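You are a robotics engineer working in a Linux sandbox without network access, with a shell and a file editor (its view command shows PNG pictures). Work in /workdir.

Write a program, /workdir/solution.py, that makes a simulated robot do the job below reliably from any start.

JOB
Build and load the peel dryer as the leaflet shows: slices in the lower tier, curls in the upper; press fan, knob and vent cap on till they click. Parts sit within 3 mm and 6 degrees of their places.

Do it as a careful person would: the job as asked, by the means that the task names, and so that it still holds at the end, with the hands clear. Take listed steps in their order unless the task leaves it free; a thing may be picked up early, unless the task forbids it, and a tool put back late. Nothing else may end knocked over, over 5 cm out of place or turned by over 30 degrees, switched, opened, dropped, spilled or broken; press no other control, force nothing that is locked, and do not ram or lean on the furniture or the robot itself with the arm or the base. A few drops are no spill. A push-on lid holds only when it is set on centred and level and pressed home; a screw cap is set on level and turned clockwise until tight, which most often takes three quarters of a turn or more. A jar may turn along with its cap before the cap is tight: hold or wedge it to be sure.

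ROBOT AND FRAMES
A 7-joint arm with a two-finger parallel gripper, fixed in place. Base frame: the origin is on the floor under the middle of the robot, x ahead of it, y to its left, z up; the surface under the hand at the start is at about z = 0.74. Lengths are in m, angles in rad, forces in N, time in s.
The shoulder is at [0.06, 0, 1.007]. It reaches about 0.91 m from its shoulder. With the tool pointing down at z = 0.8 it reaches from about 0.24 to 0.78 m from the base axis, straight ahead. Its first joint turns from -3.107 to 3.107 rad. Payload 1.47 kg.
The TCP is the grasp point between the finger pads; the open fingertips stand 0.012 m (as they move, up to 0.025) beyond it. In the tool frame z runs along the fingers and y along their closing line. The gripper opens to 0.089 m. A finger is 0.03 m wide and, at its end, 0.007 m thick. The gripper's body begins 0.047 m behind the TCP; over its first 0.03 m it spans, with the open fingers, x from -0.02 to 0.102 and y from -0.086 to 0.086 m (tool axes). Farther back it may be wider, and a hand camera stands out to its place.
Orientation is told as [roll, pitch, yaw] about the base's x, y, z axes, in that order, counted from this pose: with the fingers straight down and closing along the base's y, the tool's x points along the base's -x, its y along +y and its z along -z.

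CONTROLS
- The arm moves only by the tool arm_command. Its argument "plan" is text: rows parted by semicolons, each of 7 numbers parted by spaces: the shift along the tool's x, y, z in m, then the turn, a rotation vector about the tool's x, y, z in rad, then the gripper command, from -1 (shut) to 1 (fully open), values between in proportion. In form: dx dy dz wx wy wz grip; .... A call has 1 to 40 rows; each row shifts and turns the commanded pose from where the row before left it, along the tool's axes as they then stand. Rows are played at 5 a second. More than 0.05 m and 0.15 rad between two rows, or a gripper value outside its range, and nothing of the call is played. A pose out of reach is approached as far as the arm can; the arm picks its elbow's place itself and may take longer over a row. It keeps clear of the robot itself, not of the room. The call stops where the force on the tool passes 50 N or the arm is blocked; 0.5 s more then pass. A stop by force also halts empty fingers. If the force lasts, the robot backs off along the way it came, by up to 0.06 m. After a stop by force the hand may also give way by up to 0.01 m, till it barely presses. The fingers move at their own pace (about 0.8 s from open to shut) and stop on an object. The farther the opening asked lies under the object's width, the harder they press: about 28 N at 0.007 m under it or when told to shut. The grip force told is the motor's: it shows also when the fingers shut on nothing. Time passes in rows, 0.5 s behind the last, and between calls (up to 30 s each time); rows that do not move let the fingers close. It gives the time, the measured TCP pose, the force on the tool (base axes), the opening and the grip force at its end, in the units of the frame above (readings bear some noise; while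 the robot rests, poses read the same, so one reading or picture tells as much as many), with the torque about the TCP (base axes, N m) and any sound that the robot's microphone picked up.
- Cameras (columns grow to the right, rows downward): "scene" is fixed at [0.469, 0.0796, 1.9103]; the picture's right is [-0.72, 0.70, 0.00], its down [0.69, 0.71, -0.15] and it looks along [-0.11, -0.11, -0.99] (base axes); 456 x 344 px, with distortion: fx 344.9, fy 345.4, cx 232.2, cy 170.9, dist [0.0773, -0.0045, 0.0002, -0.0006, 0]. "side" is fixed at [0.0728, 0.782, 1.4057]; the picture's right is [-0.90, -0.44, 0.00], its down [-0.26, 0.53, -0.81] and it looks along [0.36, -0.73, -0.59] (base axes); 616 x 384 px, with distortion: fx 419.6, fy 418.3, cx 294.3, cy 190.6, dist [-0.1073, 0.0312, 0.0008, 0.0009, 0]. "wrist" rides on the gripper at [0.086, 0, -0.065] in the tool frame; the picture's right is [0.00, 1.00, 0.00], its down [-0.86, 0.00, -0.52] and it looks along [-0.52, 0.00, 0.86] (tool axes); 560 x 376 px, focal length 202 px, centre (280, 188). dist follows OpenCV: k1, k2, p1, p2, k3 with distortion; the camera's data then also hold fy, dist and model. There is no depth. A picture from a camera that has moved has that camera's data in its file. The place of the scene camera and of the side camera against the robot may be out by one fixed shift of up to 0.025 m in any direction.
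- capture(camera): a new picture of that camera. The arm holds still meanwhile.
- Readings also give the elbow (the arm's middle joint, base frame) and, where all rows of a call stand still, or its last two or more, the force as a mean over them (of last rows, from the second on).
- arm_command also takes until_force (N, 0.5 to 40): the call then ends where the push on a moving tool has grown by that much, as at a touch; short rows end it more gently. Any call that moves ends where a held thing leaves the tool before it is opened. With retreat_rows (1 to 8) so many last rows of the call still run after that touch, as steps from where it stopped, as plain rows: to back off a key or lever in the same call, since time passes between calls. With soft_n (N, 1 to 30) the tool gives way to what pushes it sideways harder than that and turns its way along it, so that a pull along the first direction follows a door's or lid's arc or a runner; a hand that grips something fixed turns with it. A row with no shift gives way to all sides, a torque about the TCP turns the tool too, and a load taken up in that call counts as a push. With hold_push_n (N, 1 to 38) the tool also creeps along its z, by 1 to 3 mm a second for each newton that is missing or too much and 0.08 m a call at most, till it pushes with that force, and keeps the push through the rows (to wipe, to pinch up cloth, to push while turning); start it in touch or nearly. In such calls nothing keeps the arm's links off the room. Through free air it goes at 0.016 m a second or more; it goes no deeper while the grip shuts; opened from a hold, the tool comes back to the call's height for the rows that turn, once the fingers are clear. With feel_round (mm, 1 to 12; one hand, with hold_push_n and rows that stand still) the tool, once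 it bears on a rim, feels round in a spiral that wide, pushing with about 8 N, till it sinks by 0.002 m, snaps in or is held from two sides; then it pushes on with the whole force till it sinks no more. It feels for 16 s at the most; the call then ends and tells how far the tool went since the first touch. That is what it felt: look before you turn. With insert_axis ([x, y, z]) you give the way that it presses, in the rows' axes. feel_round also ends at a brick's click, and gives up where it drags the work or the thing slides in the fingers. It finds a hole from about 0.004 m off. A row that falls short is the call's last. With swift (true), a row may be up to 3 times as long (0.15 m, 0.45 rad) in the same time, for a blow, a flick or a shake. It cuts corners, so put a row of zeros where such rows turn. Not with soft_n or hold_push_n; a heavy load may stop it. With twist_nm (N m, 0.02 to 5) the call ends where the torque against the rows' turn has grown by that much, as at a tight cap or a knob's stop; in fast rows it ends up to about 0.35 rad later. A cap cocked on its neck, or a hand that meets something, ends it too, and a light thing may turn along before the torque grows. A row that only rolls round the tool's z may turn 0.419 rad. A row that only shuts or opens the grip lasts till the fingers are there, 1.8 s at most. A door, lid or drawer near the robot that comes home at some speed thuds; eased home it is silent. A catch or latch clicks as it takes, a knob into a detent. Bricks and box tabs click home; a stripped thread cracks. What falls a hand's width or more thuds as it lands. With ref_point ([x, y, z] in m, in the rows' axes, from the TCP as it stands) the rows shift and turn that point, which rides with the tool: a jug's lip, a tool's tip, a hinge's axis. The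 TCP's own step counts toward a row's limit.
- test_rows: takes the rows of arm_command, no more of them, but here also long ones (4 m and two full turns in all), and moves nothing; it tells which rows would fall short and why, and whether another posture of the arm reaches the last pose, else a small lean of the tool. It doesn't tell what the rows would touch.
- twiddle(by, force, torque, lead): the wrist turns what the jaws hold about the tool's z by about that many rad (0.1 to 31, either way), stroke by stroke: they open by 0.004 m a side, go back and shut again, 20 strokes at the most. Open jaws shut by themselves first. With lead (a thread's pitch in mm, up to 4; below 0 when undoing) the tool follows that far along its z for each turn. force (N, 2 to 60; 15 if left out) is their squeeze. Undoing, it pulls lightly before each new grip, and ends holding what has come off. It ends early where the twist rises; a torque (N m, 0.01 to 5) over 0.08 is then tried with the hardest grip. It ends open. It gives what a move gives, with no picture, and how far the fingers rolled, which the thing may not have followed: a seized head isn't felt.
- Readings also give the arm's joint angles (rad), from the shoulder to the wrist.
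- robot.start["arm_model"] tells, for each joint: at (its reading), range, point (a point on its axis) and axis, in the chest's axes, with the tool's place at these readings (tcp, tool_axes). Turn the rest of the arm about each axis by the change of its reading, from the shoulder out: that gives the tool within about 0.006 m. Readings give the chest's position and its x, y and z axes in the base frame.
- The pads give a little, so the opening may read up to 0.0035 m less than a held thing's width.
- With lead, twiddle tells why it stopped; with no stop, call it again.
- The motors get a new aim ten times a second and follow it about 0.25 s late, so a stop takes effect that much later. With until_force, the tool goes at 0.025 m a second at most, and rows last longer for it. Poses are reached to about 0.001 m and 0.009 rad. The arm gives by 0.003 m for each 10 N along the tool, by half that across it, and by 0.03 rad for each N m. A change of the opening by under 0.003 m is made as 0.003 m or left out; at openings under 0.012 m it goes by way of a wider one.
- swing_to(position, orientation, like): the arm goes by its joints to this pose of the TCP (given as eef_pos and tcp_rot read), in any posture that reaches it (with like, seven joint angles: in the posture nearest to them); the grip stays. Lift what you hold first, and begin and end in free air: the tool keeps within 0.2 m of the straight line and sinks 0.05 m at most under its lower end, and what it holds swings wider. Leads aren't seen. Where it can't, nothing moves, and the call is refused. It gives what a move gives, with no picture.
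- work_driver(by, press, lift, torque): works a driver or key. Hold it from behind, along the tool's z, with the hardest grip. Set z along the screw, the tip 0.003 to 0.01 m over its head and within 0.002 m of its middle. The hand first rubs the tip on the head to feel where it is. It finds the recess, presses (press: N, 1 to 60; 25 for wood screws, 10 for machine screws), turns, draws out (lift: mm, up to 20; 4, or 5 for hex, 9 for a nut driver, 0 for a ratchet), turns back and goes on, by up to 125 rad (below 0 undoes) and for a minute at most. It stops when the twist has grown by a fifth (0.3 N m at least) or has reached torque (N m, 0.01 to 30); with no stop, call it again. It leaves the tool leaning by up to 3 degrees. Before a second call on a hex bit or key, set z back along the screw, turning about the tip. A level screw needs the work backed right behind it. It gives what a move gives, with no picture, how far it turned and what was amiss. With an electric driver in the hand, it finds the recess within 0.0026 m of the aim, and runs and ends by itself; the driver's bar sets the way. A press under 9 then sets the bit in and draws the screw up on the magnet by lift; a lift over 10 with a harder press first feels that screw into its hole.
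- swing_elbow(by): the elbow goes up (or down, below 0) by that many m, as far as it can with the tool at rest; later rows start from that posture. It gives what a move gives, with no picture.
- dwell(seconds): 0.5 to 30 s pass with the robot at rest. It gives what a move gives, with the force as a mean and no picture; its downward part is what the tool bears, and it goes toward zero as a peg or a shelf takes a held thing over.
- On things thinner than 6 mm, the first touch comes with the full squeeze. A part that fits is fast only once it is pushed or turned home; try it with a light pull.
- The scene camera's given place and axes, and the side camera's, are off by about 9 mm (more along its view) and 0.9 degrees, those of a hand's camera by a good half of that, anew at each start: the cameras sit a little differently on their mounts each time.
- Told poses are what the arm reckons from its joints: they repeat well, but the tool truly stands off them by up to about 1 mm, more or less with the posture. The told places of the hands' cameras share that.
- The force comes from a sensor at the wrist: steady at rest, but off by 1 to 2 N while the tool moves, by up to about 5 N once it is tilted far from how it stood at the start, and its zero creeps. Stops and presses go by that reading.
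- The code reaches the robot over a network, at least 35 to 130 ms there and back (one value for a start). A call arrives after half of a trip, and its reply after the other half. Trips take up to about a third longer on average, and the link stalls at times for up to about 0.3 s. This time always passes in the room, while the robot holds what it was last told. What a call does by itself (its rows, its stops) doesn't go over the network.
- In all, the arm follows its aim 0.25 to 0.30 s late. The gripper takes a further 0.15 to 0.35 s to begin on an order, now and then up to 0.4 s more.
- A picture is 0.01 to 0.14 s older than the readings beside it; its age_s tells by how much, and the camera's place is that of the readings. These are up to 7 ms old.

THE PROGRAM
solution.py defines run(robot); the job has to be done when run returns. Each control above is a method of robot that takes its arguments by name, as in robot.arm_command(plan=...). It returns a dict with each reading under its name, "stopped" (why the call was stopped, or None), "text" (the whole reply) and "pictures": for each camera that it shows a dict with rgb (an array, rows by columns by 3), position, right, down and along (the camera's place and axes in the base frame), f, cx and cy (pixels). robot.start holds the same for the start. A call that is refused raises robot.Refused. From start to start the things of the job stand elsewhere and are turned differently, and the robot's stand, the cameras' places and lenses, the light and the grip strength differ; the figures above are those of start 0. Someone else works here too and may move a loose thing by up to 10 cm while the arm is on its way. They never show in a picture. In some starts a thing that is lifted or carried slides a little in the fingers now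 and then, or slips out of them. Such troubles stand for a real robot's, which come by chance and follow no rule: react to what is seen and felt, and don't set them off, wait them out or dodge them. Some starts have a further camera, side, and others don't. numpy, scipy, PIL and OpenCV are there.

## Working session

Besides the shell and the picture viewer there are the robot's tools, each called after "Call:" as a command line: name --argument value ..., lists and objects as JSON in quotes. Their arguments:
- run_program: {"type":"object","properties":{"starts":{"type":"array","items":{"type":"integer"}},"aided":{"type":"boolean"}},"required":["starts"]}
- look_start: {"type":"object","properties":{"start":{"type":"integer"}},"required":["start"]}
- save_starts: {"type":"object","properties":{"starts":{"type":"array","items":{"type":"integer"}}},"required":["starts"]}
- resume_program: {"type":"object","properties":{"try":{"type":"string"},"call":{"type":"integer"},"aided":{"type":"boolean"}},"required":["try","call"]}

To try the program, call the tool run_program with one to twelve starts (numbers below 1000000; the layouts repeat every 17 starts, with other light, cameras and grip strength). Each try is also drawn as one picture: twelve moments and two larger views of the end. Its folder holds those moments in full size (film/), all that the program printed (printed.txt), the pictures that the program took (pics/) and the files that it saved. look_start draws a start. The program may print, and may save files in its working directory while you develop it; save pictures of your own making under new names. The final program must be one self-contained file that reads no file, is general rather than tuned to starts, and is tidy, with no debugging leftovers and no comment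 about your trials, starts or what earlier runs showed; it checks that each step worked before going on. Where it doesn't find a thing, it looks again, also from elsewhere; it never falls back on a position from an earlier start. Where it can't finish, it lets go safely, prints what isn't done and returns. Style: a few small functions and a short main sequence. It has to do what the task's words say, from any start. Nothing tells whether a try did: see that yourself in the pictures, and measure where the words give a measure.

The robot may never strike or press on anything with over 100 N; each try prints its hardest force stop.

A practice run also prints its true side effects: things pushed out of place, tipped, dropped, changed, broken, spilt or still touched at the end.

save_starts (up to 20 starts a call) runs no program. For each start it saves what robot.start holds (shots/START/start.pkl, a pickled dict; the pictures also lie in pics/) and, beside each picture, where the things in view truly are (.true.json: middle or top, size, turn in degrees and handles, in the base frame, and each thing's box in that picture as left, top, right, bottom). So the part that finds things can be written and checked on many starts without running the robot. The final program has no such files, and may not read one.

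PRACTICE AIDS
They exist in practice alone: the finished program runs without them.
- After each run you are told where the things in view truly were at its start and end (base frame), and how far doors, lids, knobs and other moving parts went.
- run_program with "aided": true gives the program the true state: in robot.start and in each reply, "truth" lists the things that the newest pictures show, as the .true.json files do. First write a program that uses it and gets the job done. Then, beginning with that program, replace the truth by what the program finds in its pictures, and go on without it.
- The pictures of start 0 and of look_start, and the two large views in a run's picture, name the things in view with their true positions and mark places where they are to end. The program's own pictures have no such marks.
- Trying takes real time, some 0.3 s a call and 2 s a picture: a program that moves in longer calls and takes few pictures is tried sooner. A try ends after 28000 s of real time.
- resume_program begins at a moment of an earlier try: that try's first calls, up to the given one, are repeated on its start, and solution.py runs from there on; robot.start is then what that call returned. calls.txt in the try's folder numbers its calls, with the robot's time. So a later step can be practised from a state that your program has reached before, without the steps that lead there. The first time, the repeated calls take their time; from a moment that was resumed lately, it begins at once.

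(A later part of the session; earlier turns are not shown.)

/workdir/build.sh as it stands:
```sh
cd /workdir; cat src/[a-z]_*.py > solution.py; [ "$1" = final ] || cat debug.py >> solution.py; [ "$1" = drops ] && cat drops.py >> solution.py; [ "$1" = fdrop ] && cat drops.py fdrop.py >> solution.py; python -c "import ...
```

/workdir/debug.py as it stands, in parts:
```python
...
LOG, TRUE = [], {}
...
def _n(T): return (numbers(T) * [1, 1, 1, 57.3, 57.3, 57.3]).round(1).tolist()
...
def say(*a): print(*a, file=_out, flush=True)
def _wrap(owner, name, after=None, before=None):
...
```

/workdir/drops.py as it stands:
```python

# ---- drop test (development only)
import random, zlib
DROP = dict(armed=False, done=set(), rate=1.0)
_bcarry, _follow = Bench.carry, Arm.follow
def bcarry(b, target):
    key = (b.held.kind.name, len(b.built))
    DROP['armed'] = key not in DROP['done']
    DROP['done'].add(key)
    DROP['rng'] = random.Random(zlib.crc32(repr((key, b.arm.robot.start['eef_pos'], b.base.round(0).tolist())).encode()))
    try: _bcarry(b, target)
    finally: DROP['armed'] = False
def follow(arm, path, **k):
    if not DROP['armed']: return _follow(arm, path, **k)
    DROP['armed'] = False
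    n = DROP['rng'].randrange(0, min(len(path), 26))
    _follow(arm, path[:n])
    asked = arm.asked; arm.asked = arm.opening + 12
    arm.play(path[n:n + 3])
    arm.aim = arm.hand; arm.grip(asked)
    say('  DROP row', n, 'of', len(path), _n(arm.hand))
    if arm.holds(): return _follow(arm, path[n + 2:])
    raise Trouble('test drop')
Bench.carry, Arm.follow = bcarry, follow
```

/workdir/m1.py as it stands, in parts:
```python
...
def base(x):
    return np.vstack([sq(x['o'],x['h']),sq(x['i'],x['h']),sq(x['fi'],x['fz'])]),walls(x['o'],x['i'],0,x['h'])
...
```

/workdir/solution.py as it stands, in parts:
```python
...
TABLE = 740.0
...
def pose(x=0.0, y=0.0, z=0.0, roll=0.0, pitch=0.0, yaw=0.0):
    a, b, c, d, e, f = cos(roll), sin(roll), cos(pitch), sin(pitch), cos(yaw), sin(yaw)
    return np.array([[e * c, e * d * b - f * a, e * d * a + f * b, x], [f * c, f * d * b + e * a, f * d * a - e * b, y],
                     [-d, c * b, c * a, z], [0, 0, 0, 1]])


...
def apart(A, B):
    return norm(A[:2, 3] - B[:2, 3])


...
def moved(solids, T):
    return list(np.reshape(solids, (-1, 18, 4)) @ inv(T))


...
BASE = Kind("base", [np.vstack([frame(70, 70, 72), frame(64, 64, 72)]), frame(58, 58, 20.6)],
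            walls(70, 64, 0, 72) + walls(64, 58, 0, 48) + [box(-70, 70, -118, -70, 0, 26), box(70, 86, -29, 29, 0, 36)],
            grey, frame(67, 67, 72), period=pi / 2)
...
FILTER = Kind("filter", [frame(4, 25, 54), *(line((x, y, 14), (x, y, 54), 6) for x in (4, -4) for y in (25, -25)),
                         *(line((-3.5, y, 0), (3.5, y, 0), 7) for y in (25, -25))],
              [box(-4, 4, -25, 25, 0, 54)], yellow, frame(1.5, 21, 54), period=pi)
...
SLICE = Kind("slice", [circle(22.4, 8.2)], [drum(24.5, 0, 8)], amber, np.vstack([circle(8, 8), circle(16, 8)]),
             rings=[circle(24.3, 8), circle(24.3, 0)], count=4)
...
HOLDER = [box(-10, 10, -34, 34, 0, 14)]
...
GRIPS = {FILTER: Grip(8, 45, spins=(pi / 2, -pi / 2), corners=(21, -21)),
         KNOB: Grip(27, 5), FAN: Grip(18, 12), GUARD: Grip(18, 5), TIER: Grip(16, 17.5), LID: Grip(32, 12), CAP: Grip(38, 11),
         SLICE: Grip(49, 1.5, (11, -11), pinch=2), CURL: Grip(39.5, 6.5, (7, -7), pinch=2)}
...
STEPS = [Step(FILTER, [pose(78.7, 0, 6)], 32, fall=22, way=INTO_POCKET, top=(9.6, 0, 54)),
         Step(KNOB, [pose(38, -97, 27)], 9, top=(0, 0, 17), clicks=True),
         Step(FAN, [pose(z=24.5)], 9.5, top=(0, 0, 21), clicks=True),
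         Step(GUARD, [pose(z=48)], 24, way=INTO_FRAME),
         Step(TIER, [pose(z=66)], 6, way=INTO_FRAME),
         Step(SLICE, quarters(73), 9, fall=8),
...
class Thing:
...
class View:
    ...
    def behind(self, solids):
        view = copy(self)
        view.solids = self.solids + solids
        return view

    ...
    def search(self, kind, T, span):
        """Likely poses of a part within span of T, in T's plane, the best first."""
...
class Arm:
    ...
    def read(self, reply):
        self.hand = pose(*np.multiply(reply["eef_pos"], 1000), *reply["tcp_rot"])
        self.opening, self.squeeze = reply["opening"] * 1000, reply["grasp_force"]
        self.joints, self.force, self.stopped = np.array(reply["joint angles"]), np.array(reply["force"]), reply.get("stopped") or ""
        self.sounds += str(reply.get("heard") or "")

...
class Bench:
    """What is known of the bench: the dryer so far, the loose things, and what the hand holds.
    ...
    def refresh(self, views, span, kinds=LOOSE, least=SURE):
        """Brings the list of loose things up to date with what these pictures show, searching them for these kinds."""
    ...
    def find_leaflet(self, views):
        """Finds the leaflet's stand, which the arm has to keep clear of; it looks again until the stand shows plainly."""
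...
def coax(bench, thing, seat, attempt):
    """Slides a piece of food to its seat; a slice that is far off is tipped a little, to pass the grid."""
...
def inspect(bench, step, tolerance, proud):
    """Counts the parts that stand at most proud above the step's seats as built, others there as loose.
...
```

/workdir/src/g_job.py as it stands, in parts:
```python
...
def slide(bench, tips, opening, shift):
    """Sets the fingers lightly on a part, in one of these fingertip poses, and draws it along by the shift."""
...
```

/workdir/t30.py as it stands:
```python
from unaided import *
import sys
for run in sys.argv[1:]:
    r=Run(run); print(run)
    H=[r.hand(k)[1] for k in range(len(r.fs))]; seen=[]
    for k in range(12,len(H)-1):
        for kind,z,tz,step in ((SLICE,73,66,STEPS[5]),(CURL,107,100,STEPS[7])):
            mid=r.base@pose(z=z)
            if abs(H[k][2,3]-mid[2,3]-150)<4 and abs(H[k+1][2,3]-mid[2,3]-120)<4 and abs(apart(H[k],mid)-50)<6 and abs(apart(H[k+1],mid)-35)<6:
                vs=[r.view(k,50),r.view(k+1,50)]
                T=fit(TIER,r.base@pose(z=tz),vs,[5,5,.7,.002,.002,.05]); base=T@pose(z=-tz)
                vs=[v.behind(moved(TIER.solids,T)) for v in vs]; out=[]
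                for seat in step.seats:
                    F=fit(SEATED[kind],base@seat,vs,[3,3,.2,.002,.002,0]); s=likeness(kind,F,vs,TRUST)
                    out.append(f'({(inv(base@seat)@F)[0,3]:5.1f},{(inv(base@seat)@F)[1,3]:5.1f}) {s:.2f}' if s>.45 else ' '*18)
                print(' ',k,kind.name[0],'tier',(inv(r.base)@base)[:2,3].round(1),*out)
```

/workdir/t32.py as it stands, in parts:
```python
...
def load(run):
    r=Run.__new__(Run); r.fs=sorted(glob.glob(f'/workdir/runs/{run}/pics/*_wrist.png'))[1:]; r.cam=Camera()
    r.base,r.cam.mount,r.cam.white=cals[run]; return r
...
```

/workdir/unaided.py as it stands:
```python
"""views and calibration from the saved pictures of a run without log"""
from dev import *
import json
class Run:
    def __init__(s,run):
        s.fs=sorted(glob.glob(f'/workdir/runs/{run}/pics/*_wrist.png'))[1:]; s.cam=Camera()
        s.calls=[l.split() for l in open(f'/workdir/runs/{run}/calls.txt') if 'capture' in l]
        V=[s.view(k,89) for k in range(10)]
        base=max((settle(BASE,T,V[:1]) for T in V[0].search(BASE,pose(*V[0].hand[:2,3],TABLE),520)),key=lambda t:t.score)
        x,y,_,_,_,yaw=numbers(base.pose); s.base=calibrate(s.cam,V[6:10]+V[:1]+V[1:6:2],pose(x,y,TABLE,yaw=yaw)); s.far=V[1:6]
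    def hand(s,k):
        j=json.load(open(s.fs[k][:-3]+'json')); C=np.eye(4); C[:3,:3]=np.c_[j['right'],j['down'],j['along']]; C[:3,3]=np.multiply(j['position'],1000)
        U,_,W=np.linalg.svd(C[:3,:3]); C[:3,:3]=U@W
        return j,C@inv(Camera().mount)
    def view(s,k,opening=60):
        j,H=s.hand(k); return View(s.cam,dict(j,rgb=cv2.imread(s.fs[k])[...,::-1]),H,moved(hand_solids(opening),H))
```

View /workdir/o.png

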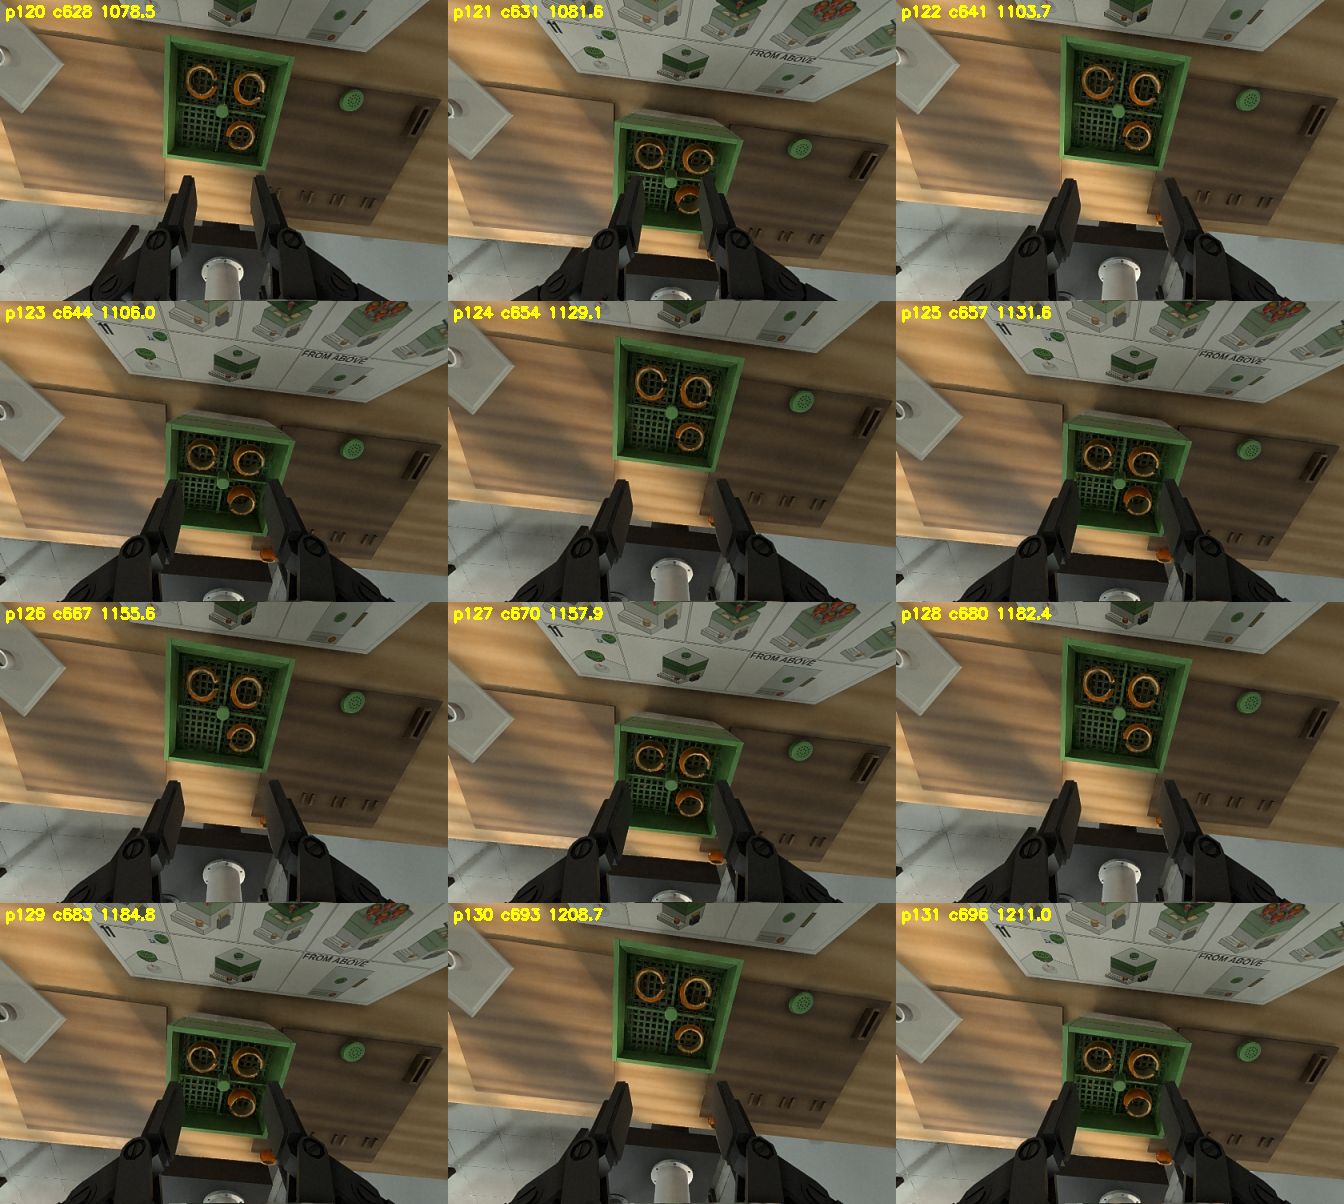

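```bash
cd /workdir && timeout 570 python t30.py 058_start207 058_start209 058_start210 058_start211 058_start212 058_start214 058_start215 058_start216 058_start217 058_start218 | sed 's/  */ /g; s/( /(/g' | cut -c1-130
```

```text
058_start207
 42 s tier [-0.2 -1.1] (-0.6, 0.5) 0.91 
 48 s tier [-0.2 -1.3] (-0.6, 0.6) 0.92 (0.8, -0.2) 0.91 
 54 s tier [-0.4 -1.2] (-0.8, 0.4) 0.93 (-0.5, 0.6) 0.91 (0.8, -0.3) 0.89 
 60 s tier [-0.3 -1.2] (-0.9, 0.5) 0.93 (-0.6, 0.5) 0.91 (0.8, -0.2) 0.89 (0.2, 1.3) 0.91
 74 c tier [-0.1 0.2] (1.0, -0.1) 0.61 
 80 c tier [-0.4 0.3] (0.1, -0.2) 0.71 (0.9, -0.1) 0.64 
 86 c tier [-0.5 0.4] (0.1, -0.3) 0.70 (0.2, 0.9) 0.65 (0.8, -0.1) 0.65 
 92 c tier [-0.4 0.3] (-0.0, -0.2) 0.70 (0.1, 0.8) 0.66 (0.8, -0.2) 0.64 (-0.1, 0.9) 0.70
058_start209
 42 s tier [-0.4 0.7] (-0.4, 0.8) 0.94 
 48 s tier [-0.4 0.6] (-0.1, 0.5) 0.94 (-0.4, 0.8) 0.94 
 54 s tier [-0.4 0.4] (-0.2, 0.5) 0.95 (-0.1, 1.3) 0.91 (-0.5, 0.8) 0.93 
 60 s tier [-0.4 0.5] (-0.1, 0.5) 0.94 (-0.0, 1.2) 0.91 (-0.4, 0.8) 0.95 (-1.2, 0.8) 0.92
 62 s tier [-0.3 0.3] (-0.1, 0.5) 0.95 (-0.0, 1.1) 0.92 (-0.4, 0.7) 0.94 (-0.3, -0.8) 0.90
 76 c tier [-0.1 -0.2] (-0.4, 1.2) 0.80 
 82 c tier [-0.2 -0. ] (0.8, 1.1) 0.67 (-0.4, 1.2) 0.81 
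 88 c tier [-0.3 -0.1] (1.0, 0.7) 0.79 (0.8, 1.1) 0.66 (-0.5, 1.2) 0.79 
 94 c tier [-0.2 0.9] (0.9, 0.5) 0.80 (1.2, 0.7) 0.67 (-0.4, 1.1) 0.80 (1.0, 0.7) 0.71
058_start210
 42 s tier [-0.3 -1.5] (-0.1, 1.0) 0.92
 48 s tier [-0.3 -1.3] (-0.6, 0.6) 0.94 (0.0, 1.1) 0.91
 54 s tier [-0.4 -1.4] (-0.6, 0.6) 0.94 (-0.3, 0.1) 0.94 (-0.0, 1.0) 0.91
 60 s tier [-0.4 -1.4] (-0.5, 0.6) 0.94 (-1.3, 0.1) 0.91 (-0.3, 0.2) 0.93 (-0.0, 1.1) 0.92
 74 c tier [-0.9 -1.5] (-0.1, -0.2) 0.70
 80 c tier [-0.7 -1.5] (-0.0, 1.3) 0.74 (-0.1, -0.2) 0.71
 86 c tier [-0.7 -1.4] (0.0, 1.3) 0.76 (-1.4, 0.7) 0.76 (-0.1, -0.2) 0.70
 88 c tier [-0.6 -1.2] (0.0, 1.4) 0.77 (-0.6, -1.0) 0.73 (-0.1, -0.1) 0.75
 94 c tier [-0.8 -1.3] (-0.0, 1.3) 0.79 (-0.1, 1.3) 0.68 (-0.5, -1.0) 0.74 (-0.1, -0.1) 0.69
058_start211
 40 s tier [0.3 0. ] 
 46 s tier [ 0.4 -0.1] (-0.2, -0.1) 0.95 
 50 s tier [ 0.1 -0.1] (-0.2, -0.0) 0.95 
 56 s tier [-0.2 -0.3] (-0.2, 0.0) 0.95 (1.1, 2.5) 0.94 
 58 s tier [-0.1 -0.4] (-0.1, -0.1) 0.95 (0.7, -1.0) 0.93 
 64 s tier [-0. -0.3] (-0.2, -0.1) 0.95 (0.7, -1.0) 0.94 (0.7, 2.4) 0.91
 66 s tier [ 0.1 -0.3] (-0.1, -0.1) 0.95 (0.6, -0.9) 0.94 (-0.4, -0.0) 0.91
 70 s tier [ 0. -0.3] (-0.2, -0.0) 0.95 (0.6, -1.0) 0.94 (-0.1, -0.0) 0.93
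 74 s tier [-0.2 -0.4] (-0.2, -0.1) 0.95 (0.6, -1.0) 0.94 (-0.2, -0.0) 0.92
 78 s tier [ 0. -0.4] (-0.1, -0.1) 0.95 (0.6, -0.9) 0.94 (-0.2, -0.1) 0.93
 84 s tier [ 0. -0.3] (-0.2, -0.1) 0.95 (-0.2, 1.6) 0.90 (0.6, -1.0) 0.94 (-0.1, 0.0) 0.93
 86 s tier [ 0. -0.2] (-0.2, -0.1) 0.95 (-0.5, -1.7) 0.92 (0.6, -1.0) 0.93 (-0.2, -0.2) 0.93
 100 c tier [-0.5 0.3] (0.1, 0.3) 0.76
 106 c tier [-0.3 0.5] (-0.9, 0.0) 0.77 (0.1, 0.4) 0.79
 112 c tier [-0.6 0.4] (-0.9, 0.0) 0.76 (0.7, 0.3) 0.82 (0.1, 0.3) 0.73
 118 c tier [-0.4 0.4] (-0.8, 0.1) 0.78 (-1.2, 1.6) 0.76 (0.7, 0.3) 0.82 (0.1, 0.4) 0.76
 120 c tier [-0.5 0.3] (-0.9, 0.1) 0.76 (-1.3, -0.9) 0.79 (0.6, 0.4) 0.81 (0.1, 0.4) 0.80
 122 c tier [-0.7 0.3] (-0.9, 0.2) 0.78 (-0.7, -1.0) 0.79 (0.7, 0.2) 0.82 (0.2, 0.4) 0.81
058_start212
 42 s tier [0.7 0.5] (-0.5, 0.1) 0.94 
 48 s tier [0.7 0.7] (-0.4, 0.0) 0.94 (0.6, 0.3) 0.89
 54 s tier [0.7 0.7] (-0.4, 0.1) 0.93 (1.6, 0.8) 0.93 (0.6, 0.4) 0.90
 56 s tier [0.5 0.5] (-0.5, 0.0) 0.93 (0.4, -0.6) 0.93 (0.5, 0.3) 0.89
 64 s tier [0.7 0.5] (-0.5, 0.1) 0.94 (2.1, -0.6) 0.94 (0.3, -0.5) 0.93 (0.5, 0.2) 0.91
 66 s tier [0.7 0.3] (-0.5, 0.1) 0.94 (1.0, 0.2) 0.94 (0.4, -0.4) 0.93 (0.6, 0.3) 0.90
 80 c tier [0.5 0.6] (-0.4, 1.0) 0.78
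 86 c tier [0.5 0.6] (-0.9, -0.3) 0.74 (-0.5, 1.1) 0.77
 88 c tier [0.5 0.7] (2.7, 0.5) 0.76 (-0.5, 1.0) 0.75
 90 c tier [0.5 0.7] (2.0, 1.3) 0.77 (-0.5, 1.0) 0.75
 92 c tier [0.5 0.8] (0.4, 0.1) 0.49 (-0.4, 1.0) 0.74
 94 c tier [0.5 0.4] (1.1, -0.6) 0.53 (-0.5, 1.1) 0.75
 96 c tier [0.5 0.6] (1.4, -0.8) 0.74 (-0.5, 1.0) 0.75
 102 c tier [0.6 0.7] (1.3, -0.9) 0.75 (1.3, 0.4) 0.76 (-0.4, 1.0) 0.74
 113 c tier [0.4 0.6] (1.4, -0.7) 0.72 (-0.0, 0.6) 0.75 (1.3, 0.3) 0.76 (-0.4, 1.0) 0.74
058_start214
 42 s tier [-0.9 -0.6] (0.2, 0.6) 0.94 
 48 s tier [-0.7 -0.6] (0.3, 0.6) 0.94 (-1.7, 0.3) 0.92
 50 s tier [-1. -0.6] (0.3, 0.6) 0.93 (-0.2, -0.1) 0.91
 56 s tier [-0.8 -0.6] (0.3, 0.5) 0.94 (0.7, 1.7) 0.93 (-0.5, -0.2) 0.90
 58 s tier [-0.7 -0.5] (0.1, 0.5) 0.94 (0.2, 0.2) 0.94 (-0.4, -0.2) 0.92
 64 s tier [-0.8 -0.4] (0.3, 0.5) 0.94 (0.7, 1.4) 0.91 (0.3, 0.2) 0.93 (-0.4, -0.1) 0.91
 66 s tier [-0.7 -0.5] (0.3, 0.5) 0.94 (0.2, -0.5) 0.92 (0.3, 0.2) 0.93 (-0.4, -0.1) 0.92
 80 c tier [-0.1 0.1] (0.2, 0.2) 0.74 
 86 c tier [-0.2 -0.2] (0.2, 0.2) 0.76 (0.1, 0.7) 0.67
 92 c tier [-0. -0.2] (0.2, 0.2) 0.76 (0.4, 1.7) 0.76 (0.2, 0.6) 0.68
 94 c tier [-0.1 -0. ] (0.2, 0.2) 0.76 (-0.6, -0.9) 0.74 (0.2, 0.5) 0.73
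 106 c tier [-0.2 0. ] (0.2, 0.2) 0.74 (1.0, 0.9) 0.73 (-0.4, -0.7) 0.74 (0.3, 0.6) 0.66
058_start215
 21 c tier [0.6 0.9] (0.3, -0.3) 0.75 (0.7, 0.2) 0.74 (-0.0, -0.1) 0.74 (1.0, -0.3) 0.77
 67 s tier [-0.2 0.8] (-0.5, 0.7) 0.95 
 75 s tier [0.1 1. ] (-0.4, 0.6) 0.94 (-0.9, -0.4) 0.92
 82 s tier [-0. 0.9] (-0.3, 0.5) 0.53 (-0.9, -0.4) 0.91
 84 s tier [-0. 0.1] (2.6, -0.2) 0.47 (-0.7, -0.6) 0.93
 86 s tier [0.7 0.8] (-0.6, -0.4) 0.92
 88 s tier [0.8 0.7] (-0.6, -1.7) 0.83 (-0.8, -0.4) 0.93
 90 s tier [0.9 0.7] (1.1, -1.6) 0.83 (-0.6, -0.5) 0.92
 92 s tier [0.9 0.7] (0.1, -0.4) 0.84 (-0.6, -0.4) 0.92
 111 s tier [1. 0.8] (0.9, -0.5) 0.82 (-0.7, -0.3) 0.91
 127 s tier [0.9 0.7] (2.5, -0.3) 0.76 (-1.3, 1.9) 0.93 (-0.7, -0.4) 0.91
 129 s tier [0.8 0.7] (-0.1, -0.8) 0.80 (-0.3, -0.0) 0.93 (-0.7, -0.3) 0.92
 131 s tier [0.8 0.7] (1.0, -1.3) 0.83 (-0.3, -0.1) 0.93 (-0.6, -0.4) 0.92
 144 s tier [0.7 0.7] (1.0, -1.4) 0.83 (-0.4, -0.1) 0.94 (-0.6, -0.5) 0.91
 156 s tier [0.8 0.6] (1.1, -1.6) 0.82 (-0.3, -0.0) 0.94 (-0.6, -0.4) 0.90
 171 s tier [0.9 0.8] (1.2, 1.1) 0.92 (0.7, 0.3) 0.91 (-0.4, 0.0) 0.93 (-0.7, -0.8) 0.91
 185 c tier [0.6 0.9] (0.9, -0.3) 0.77
 191 c tier [0.7 1.1] (0.6, -1.4) 0.75 (0.9, -0.3) 0.76
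 193 c tier [0.6 1. ] (0.3, -0.4) 0.75 (0.9, -0.3) 0.77
 199 c tier [0.8 0.9] (0.3, -0.3) 0.75 (1.9, 0.1) 0.72 (0.9, -0.3) 0.77
058_start216
 47 s tier [-0.3 0.5] 
 53 s tier [-0.2 0.4] (-0.8, 0.3) 0.94 
 57 s tier [-0.2 0.5] (-0.9, 0.3) 0.94 
 61 s tier [-0.1 0.5] (-0.8, 0.3) 0.94 
 67 s tier [-0.1 0.3] (-0.9, 0.3) 0.95 (-0.6, 0.9) 0.90
 71 s tier [-0. 0.4] (-0.9, 0.3) 0.95 (-0.7, 0.8) 0.90
 75 s tier [-0. 0.4] (-0.9, 0.3) 0.94 (-0.6, 0.9) 0.89
 81 s tier [-0.3 0.5] (-0.8, 0.3) 0.94 (-0.8, 0.6) 0.76 (-0.6, 0.8) 0.90
 85 s tier [-0.1 0.5] (-0.9, 0.3) 0.95 (-0.6, 0.7) 0.73 (-0.6, 0.8) 0.90
 91 s tier [0. 0.4] (-0.8, 0.3) 0.94 (-1.2, 1.7) 0.88 (-0.3, 0.9) 0.73 (-0.6, 0.8) 0.90
 93 s tier [-0.1 0.5] (-0.9, 0.2) 0.94 (-0.8, 0.3) 0.88 (0.7, -1.3) 0.77 (-0.6, 0.8) 0.90
 107 c tier [-1. 0.5] (-0.3, -0.9) 0.75 
 113 c tier [-0.9 0.4] (-0.4, -0.8) 0.76 (-0.4, 0.8) 0.69
 119 c tier [-0.9 0.4] (-0.4, -0.9) 0.76 (-0.3, 0.2) 0.76 (-0.5, 0.7) 0.67
 126 c tier [-1. 0.4] (-0.3, -0.9) 0.76 (0.5, 0.6) 0.72 (-0.3, 0.3) 0.73 (-0.5, 0.8) 0.66
058_start217
 40 s tier [ 0.3 -0.5] 
 47 s tier [ 0.3 -0.5] 
 53 s tier [ 0.2 -0.7] (-0.5, 1.2) 0.89 
 59 s tier [ 0.3 -0.5] (-0.6, 1.1) 0.89 (-1.8, 0.7) 0.85
 61 s tier [ 0.2 -0.5] (-0.6, 1.2) 0.88 (-0.8, 0.0) 0.82
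 67 s tier [ 0.3 -0.4] (-0.1, 1.4) 0.91 (-0.7, 0.0) 0.94 (-0.7, 0.2) 0.82
 73 s tier [ 0.3 -0.6] (-0.4, 1.2) 0.90 (1.0, 1.0) 0.92 (-0.7, -0.0) 0.93 (-0.7, 0.2) 0.84
 87 c tier [-0.5 -0.1] (-0.9, 0.9) 0.75 
 93 c tier [-0.2 -0.3] (-0.9, 0.9) 0.75 (0.3, 0.8) 0.70
 100 c tier [-0.3 -0.1] (-0.9, 1.0) 0.76 (0.0, -0.1) 0.68 (0.3, 0.8) 0.72
 106 c tier [-0.5 -0.2] (-0.9, 0.9) 0.76 (0.0, -0.1) 0.69 (1.1, 0.5) 0.76 (0.4, 0.8) 0.72
058_start218
 49 s tier [-1.1 -0.1] (0.1, -0.1) 0.93 
 55 s tier [-1.1 -0.1] (0.3, 1.6) 0.91 (0.1, -0.1) 0.94 
 57 s tier [-1.1 -0.1] (0.1, -0.4) 0.92 (0.1, -0.1) 0.94 
 63 s tier [-1.2 -0.2] (-0.6, 0.6) 0.94 (0.2, -0.4) 0.93 (0.1, -0.1) 0.94 
 69 s tier [-0.9 -0. ] (-0.6, 0.5) 0.94 (0.2, -0.4) 0.92 (0.1, -0.1) 0.93 (-0.1, -0.2) 0.92
 90 c tier [-0.7 0.6] (-0.5, 0.3) 0.71 
 96 c tier [-0.9 0.7] (-0.5, 0.3) 0.72 (0.2, -0.3) 0.77 
 102 c tier [-0.6 0.5] (-0.3, -0.6) 0.73 (-0.5, 0.3) 0.71 (0.1, -0.3) 0.77 
 109 c tier [-0.7 0.8] (-0.3, -0.6) 0.75 (-0.4, 0.3) 0.70 (0.1, -0.4) 0.76 (-1.1, 0.3) 0.73
```

```bash
cd /workdir && cat > resume3.py <<'E'
"""usage: resume3.py RUN nsteps script.py -> solution.py with the bench rebuilt from an unaided run's first pictures, nsteps done; runs main(bench)"""
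import sys,base64,subprocess,re
from unaided import *
r=Run(sys.argv[1]); n=int(sys.argv[1].split('start')[1])
b=Bench.__new__(Bench); b.base,b.camera=r.base,r.cam; b.built=[Thing(BASE,np.eye(4))]; b.loose=[]; b.find_leaflet(r.far); b.refresh([v.behind(b.leaflet) for v in r.far],400)
spots = [pose(*(p.pose + q.pose)[:2, 3] / 2, TABLE) for p, q in combinations_with_replacement(b.loose, 2)]
spots = [spot for spot in spots if all(apart(spot, thing.pose) > 50 for thing in b.loose if thing.kind is SLICE)]
S=dict(start={k:v for k,v in pickle.load(open(f'/workdir/shots/{n}/start.pkl','rb')).items() if k!='pictures'},base=r.base,mount=r.cam.mount,white=r.cam.white,
       leaflet=b.leaflet,loose=[(t.kind.name,t.pose,t.score) for t in b.loose],spots=spots,holder=[s for t in b.loose if t.kind is FILTER for s in moved(HOLDER,t.pose)])
subprocess.run('sh build.sh',shell=True)
open('solution.py','a').write(f'''
import base64
S=pickle.loads(base64.b64decode({base64.b64encode(pickle.dumps(S))!r}))
KINDS={{k.name:k for k in [*GRIPS,BASE]}}
class Proxy:
    def __init__(s,r): s.r=r; s.start={{**S['start'],**r.start,**r.dwell(seconds=0.5)}}
    def __getattr__(s,n): return getattr(s.r,n)
    def capture(s, **k):
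        r = s.r.capture(**k); TRUE['last'] = r.get('truth'); return r
def run(robot):
    b=Bench(Proxy(robot)); TRUE['robot']=robot; done=STEPS[:{sys.argv[2]}]
    b.camera.mount,b.camera.white,b.base,b.footing,b.leaflet,b.holder,b.spots=S['mount'],S['white'],S['base'],S['base'],S['leaflet'],S['holder'],S['spots']
    b.built=[Thing(BASE,np.eye(4))]+[Thing(st.kind,seat) for st in done for seat in st.seats]
    b.loose=[Thing(KINDS[k],T,s) for k,T,s in S['loose'] if sum(t.kind is KINDS[k] for t in b.built)<KINDS[k].count]
    b.arm.asked=b.arm.opening
    try: main(b)
    except Exception: print(traceback.format_exc()[-900:])
    finally: pickle.dump(LOG, open('log.pkl', 'wb'))
'''+open(sys.argv[3]).read())
E
cat > x3.py <<'E'
_wrap(Arm, 'play', lambda r, s, arm, path, **k: say('        play', len(path), k, r, 'hand', _n(inv(BB[0].base) @ arm.hand), 'aim', _n(inv(BB[0].base) @ arm.aim)[:3], arm.last['force'], arm.last['torque']))
BB = []
def main(b):
    BB.append(b); step = STEPS[7]
    for k in range(4):
        awry = inspect(b, step, 1.2, 4)
        for thing, seat in awry[:1]:
            b.built = [other for other in b.built if other.pose is not seat]
            coax(b, thing, seat, k + 1)
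E
grep -h ' food ' runs/04[24]_*/log.txt | python -c "
import sys,re,numpy as np,ast
D={}
for l in sys.stdin:
    m=re.search(r'food (\w+) .* off truth (\[.*\]) ([\d.]+)',l); d=ast.literal_eval(m[2])
    if np.hypot(*d)<3 and float(m[3])>.6: D.setdefault(m[1],[]).append(d)
for k,v in D.items(): print(k,len(v),np.mean(v,0).round(2),np.std(v,0).round(2))
"
```

```text
slice 302 [-0.08  0.04] [0.61 0.55]
curl 286 [-0.12 -0.07] [0.66 0.67]
```

Call:
save_starts --starts '[213,217,211,216,215]'

```text
shots/213: start.pkl, pics/000_scene.true.json, pics/000_wrist.true.json, pics/000_side.true.json
shots/217: start.pkl, pics/000_scene.true.json, pics/000_wrist.true.json, pics/000_side.true.json
shots/211: start.pkl, pics/000_scene.true.json, pics/000_wrist.true.json, pics/000_side.true.json
shots/216: start.pkl, pics/000_scene.true.json, pics/000_wrist.true.json, pics/000_side.true.json
shots/215: start.pkl, pics/000_scene.true.json, pics/000_wrist.true.json, pics/000_side.true.json
```

```bash
cd /workdir && python resume3.py 058_start213 7 x3.py
```

```text
(no output)
```

Call:
resume_program --try "058_start213" --call 631 --aided true

```text
start 213: the program ran to its end; ended at 1182 s after 53 calls; force stops 0; side effects: none; picture: runs/060_start213/film.png
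truly, at the start (base frame, m): peel dryer base middle [0.525, 0.06, 0.776], turned -90.0 degrees; air filter middle [0.57, -0.325, 0.775], turned -89.0 degrees; fan guard middle [0.374, 0.257, 0.756], turned -90.0 degrees; drying tier middle [0.349, 0.478, 0.768], turned -45.0 degrees; mandarin slice middle [0.362, -0.082, 0.759], turned -89.0 degrees; mandarin slice middle [0.363, -0.162, 0.759], turned -89.0 degrees; mandarin slice middle [0.364, -0.242, 0.759], turned -89.0 degrees; mandarin slice middle [0.365, -0.322, 0.759], turned -89.0 degrees; drying tier middle [0.522, 0.248, 0.768], turned -90.0 degrees; peel curl middle [0.286, -0.083, 0.757], turned -97.0 degrees; peel curl middle [0.467, -0.121, 0.759], turned 3.0 degrees; peel curl middle [0.475, -0.182, 0.759], turned -144.0 degrees; peel curl middle [0.297, -0.183, 0.759], turned -5.0 degrees; dryer lid middle [0.576, 0.453, 0.759], turned 136.0 degrees; fan middle [0.596, -0.103, 0.758], turned 2.0 degrees; vent cap middle [0.59, -0.172, 0.758], turned 4.0 degrees
truly, at the end (base frame, m): peel dryer base middle [0.525, 0.06, 0.776], turned -90.0 degrees; air filter middle [0.549, -0.01, 0.773], turned -90.0 degrees; fan guard middle [0.55, 0.069, 0.796], turned -90.0 degrees; drying tier middle [0.549, 0.068, 0.86], turned -90.0 degrees; mandarin slice middle [0.518, 0.037, 0.816], turned 31.0 degrees; mandarin slice middle [0.58, 0.098, 0.816], turned -45.0 degrees; mandarin slice middle [0.58, 0.037, 0.816], turned -90.0 degrees; mandarin slice middle [0.518, 0.099, 0.816], turned -90.0 degrees; drying tier middle [0.549, 0.067, 0.826], turned -90.0 degrees; peel curl middle [0.287, -0.082, 0.757], turned -100.0 degrees; peel curl middle [0.579, 0.099, 0.857], turned 93.0 degrees; peel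 curl middle [0.517, 0.038, 0.857], turned -70.0 degrees; peel curl middle [0.579, 0.039, 0.857], turned 65.0 degrees; dryer lid middle [0.576, 0.453, 0.759], turned 136.0 degrees; fan middle [0.549, 0.068, 0.775], turned 66.0 degrees; vent cap middle [0.59, -0.172, 0.758], turned 4.0 degrees
```

```bash
cd /workdir && cat runs/060_start213/printed.txt; grep -v '^    pic\|^      move\|track\|stopped stopped' runs/060_start213/log.txt | cut -c1-260
```

```text
  inspect 3 built; awry [[-0.5, 1.2, -0.1, -0.0, 0.0, -0.0]] loose [] true [[-0.3, -0.7, -0.7], [0.7, -0.4, -0.5], [1.2, 0.1, -0.4]]
    food curl [0, 1] [-30.6, 31.1] off truth [-1.2, 0.1] 0.82
    food curl [0, 1] [30.4, -30.6] off truth [-1.1, -0.3] 0.79
    food curl [0, 1] [30.5, 32.2] off truth [-0.8, 0.3] 0.79
  coax call 6
  slide call 6
        play 3 {} True hand [-4.1, 35.3, 227.0, 0.1, 11.4, -82.0] aim [-3.5, 35.4, 226.7] [-0.4, -0.3, 0.1] [0.04, -0.04, 0.0]
      grip 14 -> 13.5 0.0
        play 18 {'until_force': 3} True hand [30.6, 31.9, 156.1, -0.1, 0.0, -89.5] aim [30.5, 32.2, 156.5] [0.3, -0.7, 0.5] [0.11, 0.08, 0.01]
        play 27 {'until_force': 2} False hand [30.5, 32.2, 151.7, -0.1, 0.1, -89.5] aim [30.5, 32.2, 151.7] [-0.1, -0.6, 2.0] [0.1, 0.07, -0.01]
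        play 4 {'hold_push_n': 2, 'insert_axis': [-0.0019999986666669333, 0.001999994666670933, 0.9999960000053333]} True hand [30.7, 31.2, 151.5, -0.1, 0.1, -89.5] aim [31.0, 31.1, 151.7] [0.1, -0.7, 2.1] [0.11, 0.03, -0.01]
        play 13 {} True hand [31.0, 30.6, 211.7, -0.1, 0.2, -89.5] aim [30.7, 31.2, 211.5] [0.2, -0.6, 0.7] [0.08, 0.06, 0.0]
        play 3 {} True hand [31.0, 30.8, 211.3, -0.1, 0.1, -89.5] aim [30.7, 31.1, 211.5] [-0.2, -0.7, 0.4] [0.1, 0.0, -0.01]
      grip 60 -> 60.0 0.0
  inspect 3 built; awry [[-3.1, 0.5, -0.1, 0.0, 0.0, -0.0]] loose [] true [[-0.9, -3.6, -0.9], [0.5, -0.3, -0.6], [1.0, 0.2, -0.5]]
    food curl [2, 3] [30.5, -30.5] off truth [-0.9, -0.3] 0.83
    food curl [2, 3] [-30.6, 31.1] off truth [-1.0, 0.1] 0.8
    food curl [2, 3] [27.9, 31.5] off truth [0.1, 0.6] 0.79
  coax call 19
  slide call 19
        play 3 {} True hand [-4.6, 34.8, 227.3, 0.2, 11.2, -81.6] aim [-5.0, 34.9, 226.9] [0.1, -0.8, 0.6] [0.12, 0.05, 0.02]
      grip 14 -> 13.5 0.0
        play 18 {'until_force': 3} True hand [28.1, 31.1, 156.0, -0.0, -0.0, -89.6] aim [27.9, 31.5, 156.5] [0.0, -0.7, 0.8] [0.1, 0.02, 0.0]
        play 27 {'until_force': 2} False hand [28.1, 31.3, 151.9, -0.0, -0.0, -89.6] aim [28.1, 31.3, 151.9] [0.2, -0.6, 0.7] [0.08, 0.05, 0.0]
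        play 8 {'hold_push_n': 2, 'insert_axis': [-0.0, -0.0, 1.0]} True hand [31.2, 30.8, 151.6, -0.0, 0.1, -89.6] aim [31.2, 30.8, 151.9] [0.0, -1.0, 2.3] [0.14, 0.02, 0.0]
        play 13 {} True hand [31.2, 30.7, 210.9, -0.0, 0.1, -89.6] aim [31.2, 30.8, 211.6] [0.3, -0.8, 0.7] [0.12, 0.06, -0.01]
        play 3 {} True hand [31.2, 30.7, 210.7, -0.0, 0.1, -89.6] aim [31.2, 30.8, 211.4] [0.1, -1.0, 0.6] [0.15, 0.04, -0.01]
      grip 60 -> 60.0 0.1
  inspect 3 built; awry [[-1.9, -0.8, -0.1, 0.0, 0.0, 0.0]] loose [] true [[1.5, -2.1, -0.5], [0.8, -0.5, -0.6], [1.3, -0.1, -0.5]]
    food curl [4, 5] [-30.5, 31.1] off truth [-1.3, 0.4] 0.81
    food curl [4, 5] [30.4, -30.5] off truth [-1.2, -0.2] 0.82
    food curl [4, 5] [29.1, 30.2] off truth [-0.9, 0.0] 0.78
  coax call 32
  slide call 32
        play 3 {} True hand [-5.4, 34.4, 227.1, -0.2, 11.5, -81.8] aim [-5.3, 34.3, 226.9] [0.4, -1.0, 0.3] [0.15, 0.09, 0.03]
      grip 14 -> 13.5 0.1
        play 18 {'until_force': 3} True hand [29.4, 30.4, 156.3, -0.1, 0.1, -89.3] aim [29.1, 30.3, 156.5] [0.2, -0.8, 0.8] [0.12, 0.04, 0.0]
        play 27 {'until_force': 2} False hand [29.6, 30.1, 151.7, -0.1, -0.0, -89.3] aim [29.6, 30.1, 151.7] [-0.2, -0.4, 1.2] [0.05, -0.01, -0.01]
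        play 6 {'hold_push_n': 2, 'insert_axis': [-0.0, 0.0019999986666669333, 0.9999980000006666]} True hand [30.6, 30.7, 151.6, -0.1, 0.1, -89.3] aim [31.5, 30.9, 151.7] [0.0, -0.4, 1.6] [0.09, 0.0, 0.0]
        play 13 {} True hand [30.7, 30.7, 211.4, -0.1, 0.1, -89.3] aim [30.6, 30.7, 211.6] [0.4, -1.1, 0.2] [0.16, 0.08, -0.01]
        play 3 {} True hand [30.7, 30.7, 211.2, -0.1, 0.1, -89.3] aim [30.6, 30.7, 211.6] [0.7, -1.0, 0.6] [0.14, 0.11, -0.01]
      grip 60 -> 60.0 0.1
  inspect 3 built; awry [[-2.4, -0.2, -0.1, 0.0, 0.0, 0.0]] loose [] true [[0.2, -3.0, -0.6], [0.5, -0.5, -0.5], [1.1, -0.1, -0.4]]
    food curl [6, 7] [-30.6, 31.1] off truth [-1.0, 0.4] 0.79
    food curl [6, 7] [30.4, -30.6] off truth [-0.9, -0.1] 0.8
    food curl [6, 7] [28.6, 30.8] off truth [-0.3, 0.6] 0.8
  coax call 45
  slide call 45
        play 3 {} True hand [-5.1, 35.0, 227.4, 0.2, 11.2, -81.4] aim [-5.1, 34.8, 227.2] [0.2, -0.7, 0.9] [0.09, 0.06, 0.02]
      grip 14 -> 14.1 0.1
        play 18 {'until_force': 3} True hand [29.0, 31.0, 156.1, -0.0, 0.0, -89.7] aim [28.6, 30.8, 156.5] [0.3, -0.9, 0.8] [0.14, 0.07, -0.01]
        play 27 {'until_force': 2} False hand [28.9, 31.2, 151.8, -0.0, 0.0, -89.7] aim [28.9, 31.2, 151.8] [0.1, -1.1, 2.1] [0.13, 0.06, -0.01]
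        play 6 {'hold_push_n': 2, 'insert_axis': [-0.0, -0.0, 1.0]} True hand [30.7, 31.1, 151.9, -0.0, 0.1, -89.7] aim [31.2, 31.4, 151.8] [-0.1, -1.2, 3.7] [0.13, 0.04, 0.0]
        play 13 {} True hand [31.0, 30.9, 211.4, -0.0, 0.1, -89.7] aim [30.7, 31.1, 211.9] [0.5, -0.5, 0.9] [0.05, 0.11, 0.0]
        play 3 {} True hand [31.0, 30.9, 211.4, -0.0, 0.1, -89.7] aim [30.7, 31.1, 211.9] [0.4, -1.0, 1.1] [0.15, 0.09, -0.01]
      grip 60 -> 59.1 0.1
```

```bash
cd /workdir && cat > x3.py <<'E'
def main(b):
    step, rng, last = STEPS[7], np.random.default_rng(1), {}
    for opening, yaw in [(o, y) for y in (0, 30, 60, 90, 120, 150) for o in (14, 22, 18)] + [(None, None)]:
        awry = inspect(b, step, -1, 4)
        for thing, seat in awry:
            key, at = tuple(seat[:2, 3]), (inv(b.base) @ thing.pose)[:2, 3]
            if key in last: say('EXP', key, *last[key][:2], 'shift', last[key][3].round(1), 'error', (at - last[key][2] - last[key][3]).round(1))
            if opening is None: continue
            a = rng.uniform(0, 2 * pi); goal = seat[:2, 3] + np.array([cos(a), sin(a)]); last[key] = (opening, yaw, at, goal - at)
            b.built = [other for other in b.built if other.pose is not seat]
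            top = b.base @ pose(*at, 107 + 20.3 + 4, yaw=radians(yaw))
            try: slide(b, [top, top @ pose(yaw=pi)], opening, pose(*b.base[:2, :2] @ (goal - at)))
            except Trouble: del last[key]
E
python resume3.py 058_start213 7 x3.py
```

```text
(no output)
```

Call:
resume_program --try "058_start213" --call 631 --aided true

```text
start 213: the program ran to its end; ended at 2220 s after 493 calls; force stops 0; side effects: none; picture: runs/061_start213/film.png
truly, at the start (base frame, m): peel dryer base middle [0.525, 0.06, 0.776], turned -90.0 degrees; air filter middle [0.57, -0.325, 0.775], turned -89.0 degrees; fan guard middle [0.374, 0.257, 0.756], turned -90.0 degrees; drying tier middle [0.349, 0.478, 0.768], turned -45.0 degrees; mandarin slice middle [0.362, -0.082, 0.759], turned -89.0 degrees; mandarin slice middle [0.363, -0.162, 0.759], turned -89.0 degrees; mandarin slice middle [0.364, -0.242, 0.759], turned -89.0 degrees; mandarin slice middle [0.365, -0.322, 0.759], turned -89.0 degrees; drying tier middle [0.522, 0.248, 0.768], turned -90.0 degrees; peel curl middle [0.286, -0.083, 0.757], turned -97.0 degrees; peel curl middle [0.467, -0.121, 0.759], turned 3.0 degrees; peel curl middle [0.475, -0.182, 0.759], turned -144.0 degrees; peel curl middle [0.297, -0.183, 0.759], turned -5.0 degrees; dryer lid middle [0.576, 0.453, 0.759], turned 136.0 degrees; fan middle [0.596, -0.103, 0.758], turned 2.0 degrees; vent cap middle [0.59, -0.172, 0.758], turned 4.0 degrees
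truly, at the end (base frame, m): peel dryer base middle [0.525, 0.06, 0.776], turned -90.0 degrees; fan guard middle [0.55, 0.069, 0.796], turned -90.0 degrees; drying tier middle [0.549, 0.068, 0.86], turned -90.0 degrees; mandarin slice middle [0.518, 0.037, 0.816], turned 31.0 degrees; mandarin slice middle [0.58, 0.098, 0.816], turned -45.0 degrees; mandarin slice middle [0.58, 0.037, 0.816], turned -90.0 degrees; mandarin slice middle [0.518, 0.099, 0.816], turned -90.0 degrees; drying tier middle [0.549, 0.067, 0.826], turned -90.0 degrees; peel curl middle [0.287, -0.082, 0.757], turned -100.0 degrees; peel curl middle [0.578, 0.101, 0.857], turned 85.0 degrees; peel curl middle [0.516, 0.038, 0.857], turned -68.0 degrees; peel curl middle [0.579, 0.038, 0.857], turned 65.0 degrees; dryer lid middle [0.576, 0.453, 0.759], turned 136.0 degrees; vent cap middle [0.59, -0.172, 0.758], turned 4.0 degrees; timer knob middle [0.452, 0.03, 0.775], turned -11.0 degrees; peel dryer leaflet middle [0.765, 0.036, 0.873], turned -89.0 degrees
```

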